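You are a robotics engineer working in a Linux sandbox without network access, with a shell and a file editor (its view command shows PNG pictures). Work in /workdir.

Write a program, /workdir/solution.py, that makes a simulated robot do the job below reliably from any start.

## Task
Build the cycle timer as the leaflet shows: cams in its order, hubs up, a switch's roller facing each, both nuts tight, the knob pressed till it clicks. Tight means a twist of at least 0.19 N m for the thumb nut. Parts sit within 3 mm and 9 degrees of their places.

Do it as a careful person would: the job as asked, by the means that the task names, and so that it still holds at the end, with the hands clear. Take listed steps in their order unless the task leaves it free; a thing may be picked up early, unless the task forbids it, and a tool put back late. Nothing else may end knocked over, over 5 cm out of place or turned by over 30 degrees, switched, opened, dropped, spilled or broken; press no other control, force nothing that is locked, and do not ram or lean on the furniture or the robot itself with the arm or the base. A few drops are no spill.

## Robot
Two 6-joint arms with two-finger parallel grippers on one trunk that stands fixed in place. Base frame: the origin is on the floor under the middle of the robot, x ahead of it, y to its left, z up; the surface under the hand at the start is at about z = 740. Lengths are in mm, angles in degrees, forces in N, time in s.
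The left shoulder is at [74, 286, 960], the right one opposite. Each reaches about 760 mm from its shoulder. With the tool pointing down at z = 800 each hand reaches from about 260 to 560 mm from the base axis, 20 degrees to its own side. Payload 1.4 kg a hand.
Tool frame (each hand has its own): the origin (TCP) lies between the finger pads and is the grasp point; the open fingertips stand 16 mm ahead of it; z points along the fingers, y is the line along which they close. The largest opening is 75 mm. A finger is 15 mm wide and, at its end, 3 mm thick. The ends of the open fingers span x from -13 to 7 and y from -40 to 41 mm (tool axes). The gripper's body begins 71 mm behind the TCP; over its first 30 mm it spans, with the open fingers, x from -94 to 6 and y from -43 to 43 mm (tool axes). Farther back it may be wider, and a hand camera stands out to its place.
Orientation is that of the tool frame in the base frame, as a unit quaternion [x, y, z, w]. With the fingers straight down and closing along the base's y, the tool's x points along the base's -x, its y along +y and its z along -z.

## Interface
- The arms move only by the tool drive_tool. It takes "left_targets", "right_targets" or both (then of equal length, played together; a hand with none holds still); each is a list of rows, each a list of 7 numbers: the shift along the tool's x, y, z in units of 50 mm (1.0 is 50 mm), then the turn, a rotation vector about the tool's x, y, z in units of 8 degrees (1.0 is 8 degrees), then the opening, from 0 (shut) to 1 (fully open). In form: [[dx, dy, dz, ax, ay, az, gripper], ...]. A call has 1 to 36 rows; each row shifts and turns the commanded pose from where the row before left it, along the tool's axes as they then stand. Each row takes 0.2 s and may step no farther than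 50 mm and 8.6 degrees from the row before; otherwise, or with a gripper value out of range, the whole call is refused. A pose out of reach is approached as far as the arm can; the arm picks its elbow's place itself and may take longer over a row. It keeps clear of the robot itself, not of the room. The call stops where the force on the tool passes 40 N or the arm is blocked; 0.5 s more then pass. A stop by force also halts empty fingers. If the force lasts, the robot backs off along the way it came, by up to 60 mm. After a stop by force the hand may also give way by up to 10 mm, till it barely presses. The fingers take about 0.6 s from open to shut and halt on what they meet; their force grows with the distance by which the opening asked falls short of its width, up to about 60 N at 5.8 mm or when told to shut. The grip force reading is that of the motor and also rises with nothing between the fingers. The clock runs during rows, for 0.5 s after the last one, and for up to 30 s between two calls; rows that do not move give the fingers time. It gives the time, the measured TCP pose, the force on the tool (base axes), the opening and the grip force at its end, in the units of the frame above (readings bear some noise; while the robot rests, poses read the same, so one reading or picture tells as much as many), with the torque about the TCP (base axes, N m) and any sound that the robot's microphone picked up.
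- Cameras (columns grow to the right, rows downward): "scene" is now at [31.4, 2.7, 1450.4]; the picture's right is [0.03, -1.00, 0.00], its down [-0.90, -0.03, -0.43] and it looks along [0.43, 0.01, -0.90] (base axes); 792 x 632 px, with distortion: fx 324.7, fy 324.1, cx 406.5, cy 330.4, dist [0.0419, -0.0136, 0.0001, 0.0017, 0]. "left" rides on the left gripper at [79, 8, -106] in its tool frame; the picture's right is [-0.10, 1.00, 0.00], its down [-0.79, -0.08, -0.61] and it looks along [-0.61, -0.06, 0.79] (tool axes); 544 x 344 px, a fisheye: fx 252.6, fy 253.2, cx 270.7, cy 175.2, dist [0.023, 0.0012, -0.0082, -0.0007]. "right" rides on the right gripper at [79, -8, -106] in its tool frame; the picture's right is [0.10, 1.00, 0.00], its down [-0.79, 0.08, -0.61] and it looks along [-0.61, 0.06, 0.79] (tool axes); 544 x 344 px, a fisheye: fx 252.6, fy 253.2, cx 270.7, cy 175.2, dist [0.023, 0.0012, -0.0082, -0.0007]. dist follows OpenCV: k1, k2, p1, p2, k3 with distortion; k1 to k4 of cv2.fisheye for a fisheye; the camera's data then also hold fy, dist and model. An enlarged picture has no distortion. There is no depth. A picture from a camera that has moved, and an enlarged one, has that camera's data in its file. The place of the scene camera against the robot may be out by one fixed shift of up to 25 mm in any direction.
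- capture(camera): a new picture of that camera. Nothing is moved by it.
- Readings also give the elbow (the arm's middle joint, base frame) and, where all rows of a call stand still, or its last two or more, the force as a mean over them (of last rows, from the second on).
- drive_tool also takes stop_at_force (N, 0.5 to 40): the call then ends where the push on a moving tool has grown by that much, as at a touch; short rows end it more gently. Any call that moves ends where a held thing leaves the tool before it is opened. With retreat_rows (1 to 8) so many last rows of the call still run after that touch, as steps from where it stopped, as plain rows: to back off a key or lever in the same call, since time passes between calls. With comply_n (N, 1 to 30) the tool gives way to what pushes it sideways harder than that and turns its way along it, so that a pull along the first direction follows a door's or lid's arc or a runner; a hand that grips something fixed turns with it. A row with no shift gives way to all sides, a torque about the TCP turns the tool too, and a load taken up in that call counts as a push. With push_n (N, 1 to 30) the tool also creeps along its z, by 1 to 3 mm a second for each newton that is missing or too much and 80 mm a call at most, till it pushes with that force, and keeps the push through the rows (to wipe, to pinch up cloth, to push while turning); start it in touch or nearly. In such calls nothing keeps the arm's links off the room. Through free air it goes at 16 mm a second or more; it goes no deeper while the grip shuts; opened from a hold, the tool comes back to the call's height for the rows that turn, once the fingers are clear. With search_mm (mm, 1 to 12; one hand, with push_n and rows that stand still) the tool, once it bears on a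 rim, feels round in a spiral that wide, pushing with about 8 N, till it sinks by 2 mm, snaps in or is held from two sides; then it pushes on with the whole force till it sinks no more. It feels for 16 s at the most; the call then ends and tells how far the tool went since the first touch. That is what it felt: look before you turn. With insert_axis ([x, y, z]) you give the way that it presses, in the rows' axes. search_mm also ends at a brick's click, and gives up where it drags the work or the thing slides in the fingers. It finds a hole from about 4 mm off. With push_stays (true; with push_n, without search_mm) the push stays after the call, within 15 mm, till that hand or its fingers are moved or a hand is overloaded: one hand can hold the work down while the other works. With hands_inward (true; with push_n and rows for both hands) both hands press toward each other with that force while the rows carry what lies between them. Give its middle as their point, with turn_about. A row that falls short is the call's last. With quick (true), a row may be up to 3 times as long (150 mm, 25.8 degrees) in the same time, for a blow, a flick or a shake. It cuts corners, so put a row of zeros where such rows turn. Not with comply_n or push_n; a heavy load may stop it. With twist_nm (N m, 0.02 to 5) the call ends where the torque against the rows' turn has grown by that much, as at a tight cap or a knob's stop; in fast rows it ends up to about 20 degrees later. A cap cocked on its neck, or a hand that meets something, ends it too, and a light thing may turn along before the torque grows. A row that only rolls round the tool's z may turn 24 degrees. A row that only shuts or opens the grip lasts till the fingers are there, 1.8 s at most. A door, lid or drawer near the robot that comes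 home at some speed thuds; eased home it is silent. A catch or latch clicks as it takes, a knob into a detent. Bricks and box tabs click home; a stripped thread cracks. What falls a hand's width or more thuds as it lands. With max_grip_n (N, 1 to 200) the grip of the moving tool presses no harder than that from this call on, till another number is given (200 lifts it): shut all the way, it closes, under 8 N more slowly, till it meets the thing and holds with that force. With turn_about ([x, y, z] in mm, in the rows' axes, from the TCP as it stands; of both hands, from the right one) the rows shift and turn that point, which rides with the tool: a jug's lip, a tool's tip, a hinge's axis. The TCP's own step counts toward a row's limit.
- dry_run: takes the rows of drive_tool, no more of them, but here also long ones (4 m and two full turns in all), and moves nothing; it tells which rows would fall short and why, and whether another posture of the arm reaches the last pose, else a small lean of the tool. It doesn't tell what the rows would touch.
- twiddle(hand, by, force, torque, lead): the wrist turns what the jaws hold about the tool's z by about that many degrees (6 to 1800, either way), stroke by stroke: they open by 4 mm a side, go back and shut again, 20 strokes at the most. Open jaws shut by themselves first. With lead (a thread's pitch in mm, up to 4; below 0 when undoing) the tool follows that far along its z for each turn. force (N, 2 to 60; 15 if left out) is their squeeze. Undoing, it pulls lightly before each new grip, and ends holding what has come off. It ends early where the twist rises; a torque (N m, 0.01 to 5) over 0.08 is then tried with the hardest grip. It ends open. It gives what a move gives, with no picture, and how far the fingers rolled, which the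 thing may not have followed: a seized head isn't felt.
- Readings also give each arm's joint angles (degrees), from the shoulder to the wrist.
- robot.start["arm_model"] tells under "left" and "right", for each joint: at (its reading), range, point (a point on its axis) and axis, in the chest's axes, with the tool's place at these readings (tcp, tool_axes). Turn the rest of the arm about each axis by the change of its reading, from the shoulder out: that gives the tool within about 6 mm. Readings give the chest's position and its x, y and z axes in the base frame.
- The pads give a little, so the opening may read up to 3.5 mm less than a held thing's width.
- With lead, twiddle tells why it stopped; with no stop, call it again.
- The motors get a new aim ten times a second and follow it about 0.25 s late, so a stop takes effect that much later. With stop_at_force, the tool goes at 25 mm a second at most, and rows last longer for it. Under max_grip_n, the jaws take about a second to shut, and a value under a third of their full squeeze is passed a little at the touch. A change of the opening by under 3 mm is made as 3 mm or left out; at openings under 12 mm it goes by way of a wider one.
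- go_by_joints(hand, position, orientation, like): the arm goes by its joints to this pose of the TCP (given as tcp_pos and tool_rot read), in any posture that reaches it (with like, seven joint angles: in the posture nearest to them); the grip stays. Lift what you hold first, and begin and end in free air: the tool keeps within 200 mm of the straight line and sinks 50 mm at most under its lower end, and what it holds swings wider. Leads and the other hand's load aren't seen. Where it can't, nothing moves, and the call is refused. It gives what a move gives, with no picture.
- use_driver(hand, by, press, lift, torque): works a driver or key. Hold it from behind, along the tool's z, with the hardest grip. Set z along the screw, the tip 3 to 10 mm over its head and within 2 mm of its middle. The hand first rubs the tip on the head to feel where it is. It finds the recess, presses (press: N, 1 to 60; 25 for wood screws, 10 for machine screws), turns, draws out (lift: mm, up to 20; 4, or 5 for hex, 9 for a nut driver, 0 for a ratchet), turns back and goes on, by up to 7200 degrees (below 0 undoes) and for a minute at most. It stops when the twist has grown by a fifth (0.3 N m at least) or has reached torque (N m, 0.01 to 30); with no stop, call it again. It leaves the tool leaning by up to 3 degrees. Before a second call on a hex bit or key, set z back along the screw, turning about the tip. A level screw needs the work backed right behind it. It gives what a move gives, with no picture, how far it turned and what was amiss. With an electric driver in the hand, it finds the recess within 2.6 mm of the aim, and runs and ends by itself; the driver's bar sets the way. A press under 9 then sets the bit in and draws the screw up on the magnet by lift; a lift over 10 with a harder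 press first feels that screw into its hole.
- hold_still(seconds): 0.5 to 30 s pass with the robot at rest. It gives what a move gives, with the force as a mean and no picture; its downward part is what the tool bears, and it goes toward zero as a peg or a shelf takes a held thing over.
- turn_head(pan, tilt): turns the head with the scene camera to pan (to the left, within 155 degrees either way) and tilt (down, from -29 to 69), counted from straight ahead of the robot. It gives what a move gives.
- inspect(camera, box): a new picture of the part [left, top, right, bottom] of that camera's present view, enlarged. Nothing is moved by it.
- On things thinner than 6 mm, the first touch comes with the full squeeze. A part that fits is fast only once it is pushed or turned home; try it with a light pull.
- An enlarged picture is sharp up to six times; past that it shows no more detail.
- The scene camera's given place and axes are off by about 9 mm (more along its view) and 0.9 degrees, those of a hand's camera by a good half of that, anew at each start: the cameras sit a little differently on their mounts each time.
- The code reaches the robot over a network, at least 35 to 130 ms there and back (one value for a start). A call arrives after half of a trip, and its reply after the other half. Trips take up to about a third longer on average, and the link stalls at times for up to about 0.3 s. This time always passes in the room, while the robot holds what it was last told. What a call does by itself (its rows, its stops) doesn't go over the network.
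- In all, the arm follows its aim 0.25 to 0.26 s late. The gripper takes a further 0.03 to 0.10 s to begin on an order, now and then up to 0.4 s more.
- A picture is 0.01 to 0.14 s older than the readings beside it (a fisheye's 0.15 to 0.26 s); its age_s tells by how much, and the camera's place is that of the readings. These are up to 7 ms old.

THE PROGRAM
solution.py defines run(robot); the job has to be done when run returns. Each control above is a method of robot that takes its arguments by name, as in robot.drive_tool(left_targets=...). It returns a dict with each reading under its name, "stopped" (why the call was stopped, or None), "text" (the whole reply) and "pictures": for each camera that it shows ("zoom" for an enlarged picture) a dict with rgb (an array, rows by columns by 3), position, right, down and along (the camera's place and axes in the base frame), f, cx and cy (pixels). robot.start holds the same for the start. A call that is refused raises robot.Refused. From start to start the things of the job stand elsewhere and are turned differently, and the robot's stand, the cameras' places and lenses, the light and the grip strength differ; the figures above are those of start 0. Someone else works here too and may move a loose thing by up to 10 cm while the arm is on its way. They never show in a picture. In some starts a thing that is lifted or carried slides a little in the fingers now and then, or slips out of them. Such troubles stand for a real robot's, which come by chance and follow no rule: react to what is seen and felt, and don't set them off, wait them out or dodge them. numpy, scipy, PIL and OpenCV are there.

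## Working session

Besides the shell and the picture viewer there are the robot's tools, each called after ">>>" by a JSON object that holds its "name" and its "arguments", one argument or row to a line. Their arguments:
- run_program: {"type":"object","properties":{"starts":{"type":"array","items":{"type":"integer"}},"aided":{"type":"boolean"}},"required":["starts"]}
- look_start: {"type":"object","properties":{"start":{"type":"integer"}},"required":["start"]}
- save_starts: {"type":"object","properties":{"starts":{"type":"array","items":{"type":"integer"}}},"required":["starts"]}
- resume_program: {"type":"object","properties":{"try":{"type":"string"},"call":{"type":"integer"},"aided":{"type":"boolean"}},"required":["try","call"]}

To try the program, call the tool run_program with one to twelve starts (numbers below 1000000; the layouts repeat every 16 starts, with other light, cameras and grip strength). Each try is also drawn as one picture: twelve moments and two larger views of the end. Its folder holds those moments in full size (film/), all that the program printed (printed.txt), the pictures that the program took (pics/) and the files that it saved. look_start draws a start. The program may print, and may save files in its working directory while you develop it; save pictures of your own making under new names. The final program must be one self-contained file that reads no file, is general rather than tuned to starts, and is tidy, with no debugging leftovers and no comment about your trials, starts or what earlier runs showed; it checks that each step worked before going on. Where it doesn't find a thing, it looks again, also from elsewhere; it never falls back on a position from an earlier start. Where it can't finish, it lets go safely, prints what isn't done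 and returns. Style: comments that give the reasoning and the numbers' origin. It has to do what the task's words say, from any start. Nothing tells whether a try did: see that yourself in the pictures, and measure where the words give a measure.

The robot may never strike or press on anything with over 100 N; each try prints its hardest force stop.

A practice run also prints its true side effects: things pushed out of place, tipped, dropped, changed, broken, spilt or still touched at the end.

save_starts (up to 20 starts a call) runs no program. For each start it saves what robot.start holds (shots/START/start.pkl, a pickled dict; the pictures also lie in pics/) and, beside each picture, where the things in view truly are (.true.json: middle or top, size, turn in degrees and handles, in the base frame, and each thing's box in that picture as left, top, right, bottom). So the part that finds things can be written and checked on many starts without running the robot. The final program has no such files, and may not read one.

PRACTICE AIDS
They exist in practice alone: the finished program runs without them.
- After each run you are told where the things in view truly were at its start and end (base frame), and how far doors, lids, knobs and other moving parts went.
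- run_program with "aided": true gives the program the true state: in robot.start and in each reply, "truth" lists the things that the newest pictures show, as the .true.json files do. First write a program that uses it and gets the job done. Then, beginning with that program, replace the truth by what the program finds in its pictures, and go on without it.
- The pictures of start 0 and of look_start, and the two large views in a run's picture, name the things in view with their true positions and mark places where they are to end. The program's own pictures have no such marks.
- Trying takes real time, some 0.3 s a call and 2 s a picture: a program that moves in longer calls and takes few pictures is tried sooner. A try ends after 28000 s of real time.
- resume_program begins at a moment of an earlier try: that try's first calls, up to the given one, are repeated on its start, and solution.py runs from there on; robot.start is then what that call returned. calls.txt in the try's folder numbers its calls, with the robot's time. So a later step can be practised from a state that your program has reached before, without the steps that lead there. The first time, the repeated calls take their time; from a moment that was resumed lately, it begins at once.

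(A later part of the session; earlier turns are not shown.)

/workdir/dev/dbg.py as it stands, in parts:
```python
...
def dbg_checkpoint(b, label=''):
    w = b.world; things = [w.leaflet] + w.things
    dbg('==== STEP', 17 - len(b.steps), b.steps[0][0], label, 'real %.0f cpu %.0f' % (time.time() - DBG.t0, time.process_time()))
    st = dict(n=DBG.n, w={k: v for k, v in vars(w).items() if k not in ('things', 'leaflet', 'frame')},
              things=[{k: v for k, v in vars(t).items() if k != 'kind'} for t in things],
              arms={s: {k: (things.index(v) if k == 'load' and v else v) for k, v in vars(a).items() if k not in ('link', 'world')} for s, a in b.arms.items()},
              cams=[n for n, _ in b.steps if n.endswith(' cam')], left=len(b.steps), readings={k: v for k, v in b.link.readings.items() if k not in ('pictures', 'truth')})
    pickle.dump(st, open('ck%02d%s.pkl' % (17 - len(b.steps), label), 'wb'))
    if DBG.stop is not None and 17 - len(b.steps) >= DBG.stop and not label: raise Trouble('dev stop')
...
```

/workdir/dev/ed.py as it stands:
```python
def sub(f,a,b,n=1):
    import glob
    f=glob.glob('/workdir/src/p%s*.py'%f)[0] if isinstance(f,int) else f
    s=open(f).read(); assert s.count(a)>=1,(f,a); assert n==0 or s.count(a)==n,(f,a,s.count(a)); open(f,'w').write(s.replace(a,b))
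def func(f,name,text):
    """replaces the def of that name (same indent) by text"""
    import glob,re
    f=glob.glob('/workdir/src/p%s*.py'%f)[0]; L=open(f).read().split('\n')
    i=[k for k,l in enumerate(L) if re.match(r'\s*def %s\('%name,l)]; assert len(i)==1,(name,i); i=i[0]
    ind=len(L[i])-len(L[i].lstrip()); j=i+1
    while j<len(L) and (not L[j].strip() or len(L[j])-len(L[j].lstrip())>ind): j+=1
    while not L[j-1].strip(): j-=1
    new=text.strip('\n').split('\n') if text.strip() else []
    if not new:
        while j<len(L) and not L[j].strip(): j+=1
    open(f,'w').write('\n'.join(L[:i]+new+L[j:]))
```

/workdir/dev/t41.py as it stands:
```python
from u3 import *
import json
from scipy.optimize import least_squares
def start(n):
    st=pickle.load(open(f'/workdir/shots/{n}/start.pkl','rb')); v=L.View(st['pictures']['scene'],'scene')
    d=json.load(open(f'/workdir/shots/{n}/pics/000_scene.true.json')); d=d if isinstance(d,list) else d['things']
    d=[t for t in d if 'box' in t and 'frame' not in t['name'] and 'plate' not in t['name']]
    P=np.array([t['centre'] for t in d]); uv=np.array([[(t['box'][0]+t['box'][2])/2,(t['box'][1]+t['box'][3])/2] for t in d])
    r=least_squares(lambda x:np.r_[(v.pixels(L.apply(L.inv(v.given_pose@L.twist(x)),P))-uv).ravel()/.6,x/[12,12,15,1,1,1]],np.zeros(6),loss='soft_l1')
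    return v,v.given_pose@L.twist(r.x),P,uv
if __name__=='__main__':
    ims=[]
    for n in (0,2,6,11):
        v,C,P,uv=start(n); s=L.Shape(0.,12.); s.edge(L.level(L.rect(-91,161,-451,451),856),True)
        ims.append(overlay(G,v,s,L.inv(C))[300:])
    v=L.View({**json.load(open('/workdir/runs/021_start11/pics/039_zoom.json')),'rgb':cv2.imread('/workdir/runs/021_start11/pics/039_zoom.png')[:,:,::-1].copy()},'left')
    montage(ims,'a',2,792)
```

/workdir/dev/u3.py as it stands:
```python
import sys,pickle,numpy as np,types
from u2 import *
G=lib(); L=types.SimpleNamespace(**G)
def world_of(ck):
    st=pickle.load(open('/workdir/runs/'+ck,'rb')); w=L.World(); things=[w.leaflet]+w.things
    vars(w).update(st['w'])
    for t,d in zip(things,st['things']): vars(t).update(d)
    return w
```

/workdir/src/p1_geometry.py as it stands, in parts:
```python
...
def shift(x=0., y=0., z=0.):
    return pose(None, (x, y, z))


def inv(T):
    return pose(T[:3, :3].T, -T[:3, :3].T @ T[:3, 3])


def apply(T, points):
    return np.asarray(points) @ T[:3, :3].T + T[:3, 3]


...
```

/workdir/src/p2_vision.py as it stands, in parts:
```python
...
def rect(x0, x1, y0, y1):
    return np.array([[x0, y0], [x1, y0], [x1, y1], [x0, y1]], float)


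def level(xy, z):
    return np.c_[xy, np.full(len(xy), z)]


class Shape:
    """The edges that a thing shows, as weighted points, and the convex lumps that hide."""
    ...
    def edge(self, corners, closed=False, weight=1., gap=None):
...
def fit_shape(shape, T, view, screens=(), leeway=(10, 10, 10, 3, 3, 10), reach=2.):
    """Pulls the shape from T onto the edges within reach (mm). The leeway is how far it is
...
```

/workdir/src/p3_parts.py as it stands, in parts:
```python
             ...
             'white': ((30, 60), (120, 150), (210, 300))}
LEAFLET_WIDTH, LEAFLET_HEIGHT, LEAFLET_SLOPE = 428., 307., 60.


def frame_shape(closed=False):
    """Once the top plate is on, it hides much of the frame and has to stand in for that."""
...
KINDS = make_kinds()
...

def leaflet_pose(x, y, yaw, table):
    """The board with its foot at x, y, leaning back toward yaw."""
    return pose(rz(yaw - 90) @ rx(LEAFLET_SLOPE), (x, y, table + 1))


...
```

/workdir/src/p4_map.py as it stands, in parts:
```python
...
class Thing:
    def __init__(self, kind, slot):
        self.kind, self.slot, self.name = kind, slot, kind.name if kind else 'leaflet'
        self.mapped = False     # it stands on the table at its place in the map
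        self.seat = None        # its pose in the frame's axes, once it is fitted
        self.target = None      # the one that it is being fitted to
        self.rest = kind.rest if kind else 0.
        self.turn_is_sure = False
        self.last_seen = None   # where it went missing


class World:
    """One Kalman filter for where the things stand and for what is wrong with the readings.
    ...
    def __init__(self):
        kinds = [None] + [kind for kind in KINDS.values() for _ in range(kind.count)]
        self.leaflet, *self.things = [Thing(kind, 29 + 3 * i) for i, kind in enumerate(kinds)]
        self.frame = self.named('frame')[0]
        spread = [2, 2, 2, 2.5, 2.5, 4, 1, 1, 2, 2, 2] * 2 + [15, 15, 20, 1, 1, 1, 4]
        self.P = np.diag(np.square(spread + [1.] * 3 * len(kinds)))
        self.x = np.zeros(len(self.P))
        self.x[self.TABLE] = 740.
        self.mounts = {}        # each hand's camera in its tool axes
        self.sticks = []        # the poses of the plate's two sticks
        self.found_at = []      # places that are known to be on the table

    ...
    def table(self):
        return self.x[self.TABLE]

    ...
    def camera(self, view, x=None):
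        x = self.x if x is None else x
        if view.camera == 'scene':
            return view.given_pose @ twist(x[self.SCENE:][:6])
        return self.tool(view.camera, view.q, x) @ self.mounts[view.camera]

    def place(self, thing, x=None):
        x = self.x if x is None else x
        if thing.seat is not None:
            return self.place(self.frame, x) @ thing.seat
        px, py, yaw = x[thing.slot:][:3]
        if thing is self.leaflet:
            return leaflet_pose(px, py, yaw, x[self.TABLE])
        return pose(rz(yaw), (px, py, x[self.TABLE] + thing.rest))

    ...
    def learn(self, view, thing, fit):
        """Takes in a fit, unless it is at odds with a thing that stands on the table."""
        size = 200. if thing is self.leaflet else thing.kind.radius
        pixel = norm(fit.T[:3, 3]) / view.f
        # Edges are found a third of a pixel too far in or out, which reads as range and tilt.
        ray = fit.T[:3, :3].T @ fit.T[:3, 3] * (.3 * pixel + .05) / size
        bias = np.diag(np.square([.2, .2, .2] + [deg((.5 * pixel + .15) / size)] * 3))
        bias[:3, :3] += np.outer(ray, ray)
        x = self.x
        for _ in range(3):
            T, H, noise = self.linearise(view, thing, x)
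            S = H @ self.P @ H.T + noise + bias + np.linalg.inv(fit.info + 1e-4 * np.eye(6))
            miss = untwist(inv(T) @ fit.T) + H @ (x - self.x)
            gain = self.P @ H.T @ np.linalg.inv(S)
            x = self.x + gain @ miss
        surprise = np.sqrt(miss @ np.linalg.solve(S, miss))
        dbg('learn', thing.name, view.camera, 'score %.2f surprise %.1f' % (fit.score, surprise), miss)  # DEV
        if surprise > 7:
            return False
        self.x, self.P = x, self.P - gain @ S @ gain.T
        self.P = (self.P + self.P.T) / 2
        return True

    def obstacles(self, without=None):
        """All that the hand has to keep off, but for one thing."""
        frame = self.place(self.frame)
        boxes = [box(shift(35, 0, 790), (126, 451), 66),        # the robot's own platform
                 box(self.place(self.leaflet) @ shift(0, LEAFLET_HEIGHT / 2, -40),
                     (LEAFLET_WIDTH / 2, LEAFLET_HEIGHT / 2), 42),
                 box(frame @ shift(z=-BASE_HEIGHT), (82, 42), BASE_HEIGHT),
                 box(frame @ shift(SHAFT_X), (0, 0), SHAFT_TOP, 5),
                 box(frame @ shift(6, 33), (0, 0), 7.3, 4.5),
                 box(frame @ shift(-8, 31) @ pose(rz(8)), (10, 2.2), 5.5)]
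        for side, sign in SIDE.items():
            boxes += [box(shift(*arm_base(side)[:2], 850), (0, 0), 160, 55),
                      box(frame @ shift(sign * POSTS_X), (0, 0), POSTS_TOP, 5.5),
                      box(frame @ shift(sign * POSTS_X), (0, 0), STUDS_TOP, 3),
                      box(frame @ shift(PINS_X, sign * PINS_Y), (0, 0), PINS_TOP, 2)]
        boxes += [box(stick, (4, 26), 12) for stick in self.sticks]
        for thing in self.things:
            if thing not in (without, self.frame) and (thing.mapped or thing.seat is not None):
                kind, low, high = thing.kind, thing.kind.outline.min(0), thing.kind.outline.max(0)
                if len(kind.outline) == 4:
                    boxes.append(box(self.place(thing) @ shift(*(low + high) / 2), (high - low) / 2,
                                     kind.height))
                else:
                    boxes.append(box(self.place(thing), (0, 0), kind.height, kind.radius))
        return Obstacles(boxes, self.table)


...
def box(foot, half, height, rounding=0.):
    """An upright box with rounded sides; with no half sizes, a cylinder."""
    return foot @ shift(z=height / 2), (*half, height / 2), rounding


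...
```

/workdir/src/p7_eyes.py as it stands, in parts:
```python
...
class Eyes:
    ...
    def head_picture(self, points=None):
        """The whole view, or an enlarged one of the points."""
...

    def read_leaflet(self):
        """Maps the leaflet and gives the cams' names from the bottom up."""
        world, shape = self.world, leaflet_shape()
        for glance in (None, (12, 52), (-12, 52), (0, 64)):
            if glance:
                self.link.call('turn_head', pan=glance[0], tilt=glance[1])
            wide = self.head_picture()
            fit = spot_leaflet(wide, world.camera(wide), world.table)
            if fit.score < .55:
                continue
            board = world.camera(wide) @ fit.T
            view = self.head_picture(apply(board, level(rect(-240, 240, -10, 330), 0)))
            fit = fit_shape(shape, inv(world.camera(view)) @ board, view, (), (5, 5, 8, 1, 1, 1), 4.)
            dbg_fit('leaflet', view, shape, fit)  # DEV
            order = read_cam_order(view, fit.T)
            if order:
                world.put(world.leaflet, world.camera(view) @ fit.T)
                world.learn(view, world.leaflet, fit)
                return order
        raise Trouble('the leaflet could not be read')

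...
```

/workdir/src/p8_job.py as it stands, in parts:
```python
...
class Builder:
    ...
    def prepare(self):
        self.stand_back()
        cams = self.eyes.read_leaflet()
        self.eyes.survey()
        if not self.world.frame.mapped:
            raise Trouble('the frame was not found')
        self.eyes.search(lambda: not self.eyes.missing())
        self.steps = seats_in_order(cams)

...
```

View /workdir/pics/a.png

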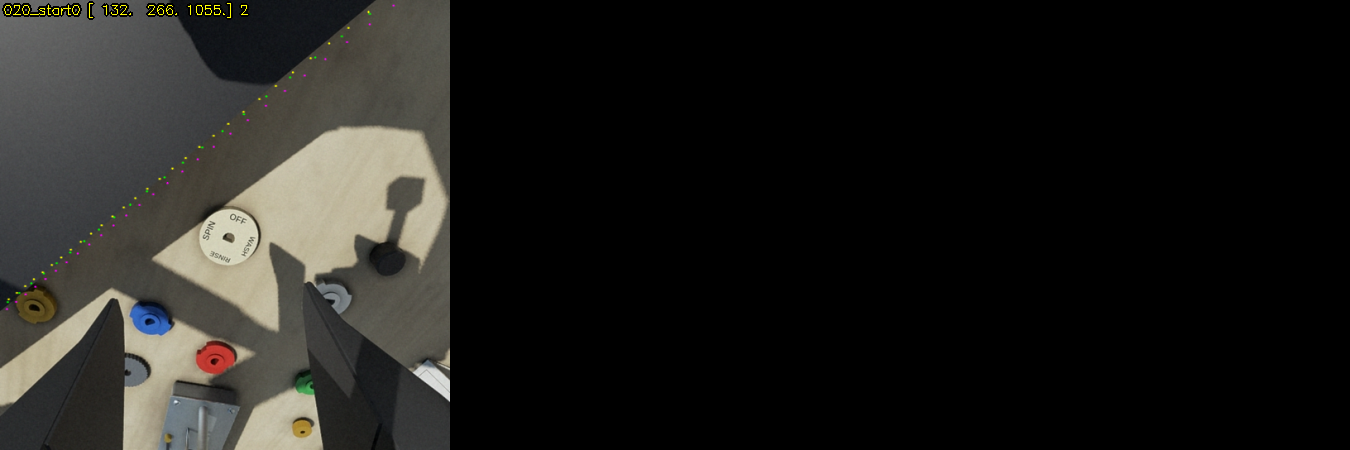

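```bash
cd /workdir/dev && python3 - <<'E'
from ed import *
sub(3,'''LEAFLET_WIDTH, LEAFLET_HEIGHT, LEAFLET_SLOPE = 428., 307., 60.
''','''LEAFLET_WIDTH, LEAFLET_HEIGHT, LEAFLET_SLOPE = 428., 307., 60.
# The top of the platform that the robot's arms stand on; it can overhang the table.
PLATFORM, PLATFORM_HALF = shift(41.5, 0, 856), np.array([121.5, 435.])
''')
sub(3,'''def leaflet_pose(x, y, yaw, table):''','''def spot_platform(view, camera):
    """The platform's fit in a wide picture from a camera that may be 30 mm off."""
    shape = Shape(0., 8.)
    shape.edge(level(rect(-1, 1, -1, 1) * PLATFORM_HALF, 0), True)
    fit = max((fit_shape(shape, inv(camera) @ PLATFORM @ shift(*offset), view, (), (15, 15, 15, 1, 1, 1), 14.)
               for offset in product((0, -18, 18), repeat=3)), key=lambda fit: fit.score)
    # Its own measures are known to a few millimetres only.
    fit.info = np.linalg.inv(np.linalg.pinv(fit.info) + np.diag(np.square([1.5, 3, 5, .5, .5, .1])))
    return fit


def leaflet_pose(x, y, yaw, table):''')
sub(4,'''    def __init__(self, kind, slot):
        self.kind, self.slot, self.name = kind, slot, kind.name if kind else 'leaflet'
''','''    def __init__(self, name, slot):
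        self.name, self.slot = name, slot       # slot: where the filter keeps its x, y and yaw
        self.kind = kind = KINDS.get(name)
''')
sub(4,'''        kinds = [None] + [kind for kind in KINDS.values() for _ in range(kind.count)]
        self.leaflet, *self.things = [Thing(kind, 29 + 3 * i) for i, kind in enumerate(kinds)]
''','''        names = ['leaflet'] + [name for name, kind in KINDS.items() for _ in range(kind.count)]
        self.leaflet, *self.things = [Thing(name, 29 + 3 * i) for i, name in enumerate(names)]
        self.platform = Thing('platform', 0)
''')
sub(4,"[1.] * 3 * len(kinds)","[1.] * 3 * len(names)")
sub(4,'''        if thing.seat is not None:
            return self.place(self.frame, x) @ thing.seat
''','''        if thing is self.platform:
            return PLATFORM
        if thing.seat is not None:
            return self.place(self.frame, x) @ thing.seat
''')
sub(4,"size = 200. if thing is self.leaflet else thing.kind.radius","size = thing.kind.radius if thing.kind else 200.")
sub(4,'''box(shift(35, 0, 790), (126, 451), 66),        # the robot's own platform''','''box(PLATFORM @ shift(z=-66), PLATFORM_HALF + (3, 8), 72),''')
sub(7,'''    def read_leaflet(self):''','''    def sight_platform(self):
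        """The robot's own platform shows how the head camera sits."""
        view = self.head_picture()
        fit = spot_platform(view, self.world.camera(view))
        if fit.score > .4:
            self.world.learn(view, self.world.platform, fit)

    def read_leaflet(self):''')
sub(8,'''        cams = self.eyes.read_leaflet()''','''        self.eyes.sight_platform()
        cams = self.eyes.read_leaflet()''')
sub('dbg.py',"('things', 'leaflet', 'frame')","('things', 'leaflet', 'frame', 'platform')")
E
cat > t44.py <<'E'
from t41 import *
L.fit_shape.__globals__['dbg']=lambda *a:None
for n in range(16):
    v,C,P,uv=start(n); w=L.World(); t0=time.time(); f=L.spot_platform(v,w.camera(v)); r=[]
    for k in range(2):
        Q=np.array([[190,0,740],[190,400,740],[600,100,740.]]); D=w.camera(v); ray=L.apply(L.inv(C),Q)@D[:3,:3].T
        r.append((D[:3,3]+ray*((740-D[2,3])/ray[:,2:])-Q)[:,:2].round().astype(int).ravel())
        if not k: ok=w.learn(v,w.platform,f)
    print(n,'%.2f'%f.score,ok,*r,'%.1fs'%(time.time()-t0))
E
python3 t44.py
```

```text
0 0.72 True [ 5  2 -1  8  9  8] [-1  0 -1 -1 -4  0] 0.3s
1 0.83 True [-16   4 -17   8 -15   7] [ 1 -2  0 -2  2  0] 0.3s
2 0.60 True [  0 -10   2  -9  -3 -12] [-2 -1 -2 -2 -7 -2] 0.3s
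3 0.65 True [-1 11 -2  7 -3 12] [3 0 1 0 6 3] 0.3s
4 0.74 True [ 18 -19  22 -22  19 -24] [ 1  0  1 -3 -4 -1] 0.3s
5 0.65 True [-17  11 -24  22 -15  20] [ 0 -2 -2  1 -3  1] 0.3s
6 0.71 True [-1  7 -3  7  2  9] [ 2 -1 -1  0  6  3] 0.3s
7 0.75 True [-1 13  2 15  2 10] [ 0  0 -1 -1 -2  0] 0.3s
8 0.73 True [19  8 14  0 10 10] [-3 -2 -5 -4 -9 -1] 0.3s
9 0.69 True [ -6   8 -12   9  -4  14] [1 0 0 2 5 1] 0.3s
10 0.63 True [  6 -21   7 -25   6 -24] [-3 -1 -3 -2 -4 -2] 0.3s
11 0.80 True [-6  2 -3 12  4  1] [ 3  0  4  1  3 -1] 0.3s
12 0.58 True [ 2 13 -5  9 -9 19] [-3 -2 -6  0 -6  0] 0.3s
13 0.73 True [32 16 30 30 49 23] [ 3 -1  3  4  9  1] 0.3s
14 0.69 True [-13   0 -12   9  -2   2] [1 3 1 3 4 3] 0.3s
15 0.83 True [21  0 16 10 33  9] [-1 -1 -1 -1 -2  1] 0.3s
```

```bash
cd /workdir; ls; wc -l src/*.py
```

```text
build.py
dev
pics
runs
shots
solution.py
src
start0
   152 src/p1_geometry.py
   305 src/p2_vision.py
   412 src/p3_parts.py
   228 src/p4_map.py
   333 src/p5_plan.py
   276 src/p6_arm.py
   290 src/p7_eyes.py
   419 src/p8_job.py
  2415 total
```

```bash
cd /workdir; cat src/p7_eyes.py
```

```text
# ---------------------------------------------------------------------------- finding things

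def corners_of(thing, grow=0.):
    """Points that span the thing in a picture, in its own axes."""
    kind = thing.kind
    rim = kind.outline * (1 + grow / norm(kind.outline, axis=1)[:, None])
    top = rim * (.85, .1) if kind.name == 'frame' else rim
    return np.vstack([level(rim, 0), level(top, kind.height)])


class Eyes:
    """Keeps the map true with the head's and the hands' cameras."""
    # Patches of the table for the head camera; together they span what the arms can reach.
    PATCHES, PATCH_HALF = [(x, y) for x in (310, 630) for y in (-285, 85, 455)], 210.

    def __init__(self, link, world, arms):
        self.link, self.world, self.arms = link, world, arms

    def ready(self, side):
        """The arm, with the other one out of its way and its readings' errors known."""
        arm = self.arms[side]
        for other in self.arms.values():
            if other is not arm:
                other.park()
        if not arm.calibrated:
            arm.calibrated = True
            self.calibrate(arm)
        return arm

    # The head camera.

    def head_picture(self, points=None):
        """The whole view, or an enlarged one of the points."""
        if points is None:
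            self.wide = View(self.link.call('capture', camera='scene')['pictures']['scene'], 'scene')
            return self.wide
        uv = self.wide.pixels(apply(inv(self.world.camera(self.wide)), points))
        size = self.wide.rgb.shape[1::-1]
        box = np.r_[np.clip(uv.min(0), 0, size), np.clip(uv.max(0), 0, size)].astype(int).tolist()
        return View(self.link.call('inspect', camera='scene', box=box)['pictures']['zoom'], 'scene')

    def sight_platform(self):
        """The robot's own platform shows how the head camera sits."""
        view = self.head_picture()
        fit = spot_platform(view, self.world.camera(view))
        if fit.score > .4:
            self.world.learn(view, self.world.platform, fit)

    def read_leaflet(self):
        """Maps the leaflet and gives the cams' names from the bottom up."""
        world, shape = self.world, leaflet_shape()
        for glance in (None, (12, 52), (-12, 52), (0, 64)):
            if glance:
                self.link.call('turn_head', pan=glance[0], tilt=glance[1])
            wide = self.head_picture()
            fit = spot_leaflet(wide, world.camera(wide), world.table)
            if fit.score < .55:
                continue
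            board = world.camera(wide) @ fit.T
            view = self.head_picture(apply(board, level(rect(-240, 240, -10, 330), 0)))
            fit = fit_shape(shape, inv(world.camera(view)) @ board, view, (), (5, 5, 8, 1, 1, 1), 4.)
            dbg_fit('leaflet', view, shape, fit)  # DEV
            order = read_cam_order(view, fit.T)
            if order:
                world.put(world.leaflet, world.camera(view) @ fit.T)
                world.learn(view, world.leaflet, fit)
                return order
        raise Trouble('the leaflet could not be read')

    def missing(self):
        loads = [arm.load for arm in self.arms.values()]
        return [thing for thing in self.world.things
                if not thing.mapped and thing.seat is None and thing not in loads]

    def is_taken(self, point):
        """Whether the map already has something there."""
        for thing in self.world.things:
            if thing.mapped:
                x, y, _ = apply(inv(self.world.place(thing)), point)
                if (abs(thing.kind.outline).max(0) + 4 > (abs(x), abs(y))).all():
                    return True
        return False

    def spot(self, view, centre, half, screens=()):
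        """What a view of a patch shows of the missing kinds, as (merit, view, kind, fit)."""
        world, camera = self.world, self.world.camera(view)
        leaflet = inv(camera) @ world.place(world.leaflet)
        found = spot_parts(view, inv(camera) @ shift(*centre, world.table), half,
                           list(dict.fromkeys(thing.kind for thing in self.missing())), screens,
                           lambda T: behind_leaflet(T[:3, 3], leaflet) or self.is_taken((camera @ T)[:3, 3]))
        return [(merit, view, kind, fit) for merit, kind, fit in found]

    def enter(self, found, least):
        """Maps the missing things at their best sightings."""
        world = self.world
        for merit, view, kind, fit in sorted(found, key=lambda sighting: -sighting[0]):
            T = world.camera(view) @ fit.T
            thing = next((thing for thing in self.missing() if thing.kind is kind), None)
            if thing and merit > least and not self.is_taken(T[:3, 3]):
                dbg_fit('spot ' + kind.name, view, kind.shape, fit, (), merit, T[:3, 3], yaw_of(T))  # DEV
                world.put(thing, T)
                if not world.learn(view, thing, fit):
                    thing.mapped = False
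                    continue
                thing.turn_is_sure, thing.last_seen = not kind.disc, None
                world.found_at.append(world.place(thing)[:2, 3])
                if kind.rest and thing is not world.frame and not world.sticks:
                    world.sticks = [world.place(thing) @ shift(x, 0, -kind.rest) for x in (-36, 36)]

    def survey(self):
        """Looks for the missing things with the head camera."""
        for arm in self.arms.values():
            arm.park()
        self.head_picture()
        found = []
        for x, y in self.PATCHES:
            view = self.head_picture(level(rect(x - 190, x + 200, y - 215, y + 215), self.world.table))
            found += self.spot(view, (x, y), self.PATCH_HALF)
        # A sighting at the rim of its picture is a poor one; the frame gets a picture of its own.
        frames = [sighting for sighting in found if sighting[2].name == 'frame']
        if frames:
            _, view, _, fit = max(frames, key=lambda sighting: sighting[0])
            self.find_frame(self.world.camera(view) @ fit.T, 15.)
        self.enter(found, .42)
        dbg('survey: missing', [thing.name for thing in self.missing()])  # DEV

    def find_frame(self, T, radius):
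        """Maps the frame, which stands within radius of T, with the head camera."""
        world, frame = self.world, self.world.frame
        view = self.head_picture(apply(T, corners_of(frame, 35 + radius)))
        fit = recognise(frame.kind, inv(world.camera(view)) @ T, view, radius, 180.)
        dbg_fit('find frame', view, frame.kind.shape, fit)  # DEV
        if fit.score > frame.kind.least_score:
            world.put(frame, world.camera(view) @ fit.T)
            frame.turn_is_sure = world.learn(view, frame, fit)
            world.found_at += list(apply(world.place(frame), level(frame.kind.outline, 0))[:, :2])

    # The hands' cameras.

    def viewpoint(self, side, point, distance, roll=0., without=None):
        """Joints for a look at the point from about that far, with the last joint near roll."""
        world, options = self.world, []
        for yaw, pitch, lean, slant, farther in product(range(-180, 180, 15), (-20, 0, 15, 30), (-20, 0, 20),
                                                        (12, 25), (0, 60, 130)):
            R = pointing_down(yaw, pitch, lean)
            ray = R @ ry(-slant)[:, 2]
            eye = point - (distance + farther) * ray
            options.append((.1 * deg(np.arccos(-ray[2])) + .04 * farther + .05 * np.hypot(pitch, lean),
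                            eye, pose(R, eye - R @ world.mounts[side][:3, 3])))
        costs, eyes, tools = map(np.array, zip(*options))
        qs = world.joints(side, tools)
        costs = costs + reach_cost(world, side, tools, 0) + .06 * np.nan_to_num(abs(qs[:, 5] - roll))
        obstacles, screens = world.obstacles(), world.obstacles(without=without)
        for k in np.argsort(costs)[:np.isfinite(costs).sum()]:
            sight = np.linspace(eyes[k], point, 20)[:-2]
            if (tools[k][2, 3] > world.table + 80 and obstacles.clearance(tools[k], hand_points(75)) >= 30
                    and (without is world.frame or screens.distances(sight).min() > 4)):
                return qs[k]
        return None

    def overlook(self, thing, roll=0., distance=230.):
        """Brings the nearer hand that can to where it sees a thing on the frame."""
        point = self.world.place(thing)[:3, 3]
        for side in sorted(SIDE, key=lambda side: norm((point - arm_base(side))[:2])):
            if self.viewpoint(side, point, distance, roll, self.world.frame) is not None:
                arm = self.ready(side)
                arm.opening = 75.
                arm.travel(self.viewpoint(side, point, distance, roll, self.world.frame))
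                return arm
        raise Trouble(f'no hand can look at the {thing.name}')

    def screens(self, view, thing=None):
        """What may hide the thing: the fingers, their load and the things about it."""
        world, arm = self.world, self.arms[view.camera]
        back, hand = inv(world.camera(view)), inv(world.mounts[arm.side])
        screens = [(fingers_shape(round(view.width)), hand, 1.5)]
        if arm.load and thing is not arm.load:
            screens.append((arm.load.kind.shape, hand @ arm.held, 1.5))
        if thing and thing is not arm.load:
            here = world.place(thing)[:3, 3]
            screens += [(other.kind.shape, back @ world.place(other), 1.) for other in world.things
                        if other is not thing and (other.mapped or other.seat is not None)
                        and norm(world.place(other)[:3, 3] - here) < 130 + other.kind.radius
                        and not (thing.kind is CLOSED_FRAME and other.name == 'top plate')]
        return screens

    def measure(self, arm, thing, view=None):
        """Where the arm sees a mapped thing, or None if it is not there. The pose is in the
        terms of this arm's model here and now, so it holds more finely than the map."""
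        world, kind = self.world, thing.kind
        view = view or arm.look(apply(world.place(thing), corners_of(thing, 14 if arm.looks > 2 else 45)))
        expected, spread = world.expect(view, thing)
        screens = self.screens(view, thing)
        leeway = np.r_[5, 5, 2 * spread[2] + 1, 2 * spread[3:5] + .3, 6]
        turn = np.clip(3 * spread[5], 6, 180) if thing.turn_is_sure else 180.
        for radius, turn in ((np.clip(3 * spread[:2].max(), 6, 50), turn), (25 + kind.radius / 2, 180.)):
            fit = recognise(kind, expected, view, radius, turn, screens, leeway)
            if thing is world.frame or .25 < fit.score < .7:
                fit = polish(kind.shape, fit, expected, view, screens, leeway)
            if kind.key and turn <= 90:
                fit = right_way_round(kind, fit, view, screens, leeway, .12)
            misfit = colour_misfit(kind, fit.T, view) if thing is not world.frame else 0.
            dbg_fit('measure ' + thing.name, view, kind.shape, fit, screens, 'misfit', misfit, 'spread', spread)  # DEV
            if fit.score < kind.least_score or misfit > 2.:
                continue
            if not (thing.turn_is_sure and world.learn(view, thing, fit)):
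                world.put(thing, world.camera(view) @ fit.T)
                if not world.learn(view, thing, fit):
                    continue
            thing.turn_is_sure = True
            arm.looks += 1
            return world.camera(view) @ fit.T
        return None

    def measure_load(self, arm, just_taken=False):
        """Finds how the part lies in the fingers now."""
        kind, mount = arm.load.kind, self.world.mounts[arm.side]
        if arm.has_lost_load():
            raise Trouble(f'the {kind.name} slipped out of the fingers')
        view = arm.look(apply(arm.tool @ arm.held, corners_of(arm.load, 10)))
        expected, screens, leeway = inv(mount) @ arm.held, self.screens(view, arm.load), (3, 3, 2, 3, 3, 4)
        fit = fit_shape(kind.shape, expected, view, screens, leeway, 1.5)
        # A disc turns only by rolling between the fingers; its hole tells more than the clutter
        # behind it only if there is reason to ask.
        rolled = kind.disc and (just_taken or norm((fit.T - expected)[:3, 3]) > 1.2)
        if rolled or fit.score < .7:
            fit = max(fit, recognise(kind, expected, view, 8., 16., screens, leeway), key=lambda f: f.score)
        if fit.score < .7:
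            fit = polish(kind.shape, fit, expected, view, screens, leeway)
        dbg_fit('load ' + kind.name, view, kind.shape, fit, screens, untwist(inv(expected) @ fit.T))  # DEV
        if fit.score < kind.least_score:
            raise Trouble(f'the {kind.name} is not seen in the fingers')
        arm.held = mount @ fit.T

    def calibrate(self, arm):
        """Looks at the frame and at parts with the wrist turned three ways, which tells the
        joints' offsets apart."""
        world = self.world
        near = sorted((thing for thing in world.things if thing.mapped and thing is not world.frame
                       and thing.kind.repeats and not thing.kind.disc),
                      key=lambda thing: abs(norm((world.place(thing)[:3, 3] - arm_base(arm.side))[:2]) - 400))
        mounted = False
        for thing, distance, roll in zip([world.frame, world.frame] + near, (340, 300, 260, 230), (0, 70, -70, 0)):
            q = self.viewpoint(arm.side, world.place(thing)[:3, 3], distance, roll, thing)
            if q is not None:
                arm.travel(q)
                mounted = mounted or arm.find_mount()
                self.measure(arm, thing)
        if not mounted or arm.looks < 2:
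            arm.calibrated = False
            raise Trouble(f'the {arm.side} hand\'s camera did not find its bearings')

    def scan(self, centre, sides=tuple(SIDE)):
        """Looks for the missing things on one patch, with the nearer hand that can."""
        point = np.r_[centre, self.world.table]
        for side in sorted(sides, key=lambda side: norm((point - arm_base(side))[:2])):
            if self.viewpoint(side, point, 320) is not None:
                arm = self.ready(side)
                q = self.viewpoint(side, point, 320)
                if q is not None:
                    arm.opening = 75.
                    arm.travel(q)
                    view = arm.look(point + level(arc(150, count=12), 0))
                    self.enter(self.spot(view, centre, 130., self.screens(view)), .42)
                    return

    def search(self, wanted):
        """Scans the table by hand till wanted() holds. The strip under the robot's platform
        comes first, since the head cannot see it."""
        found_at = np.array(self.world.found_at)
        patches = [(x, y) for x in (220, 400, 580) for y in np.arange(490, -420, -170)
                   if norm(found_at - (x, y), axis=1).min() < 190]
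        for patch in patches:
            if wanted():
                return
            self.scan(patch)

    def find(self, thing):
        """Maps a missing thing: where it was, then from the head, then by hand all over."""
        def found():
            return thing.mapped
        if thing.last_seen is not None:
            self.scan(thing.last_seen)
        if not found():
            self.survey()
        self.search(found)
        if not found():
            raise Trouble(f'the {thing.name} was not found')
```

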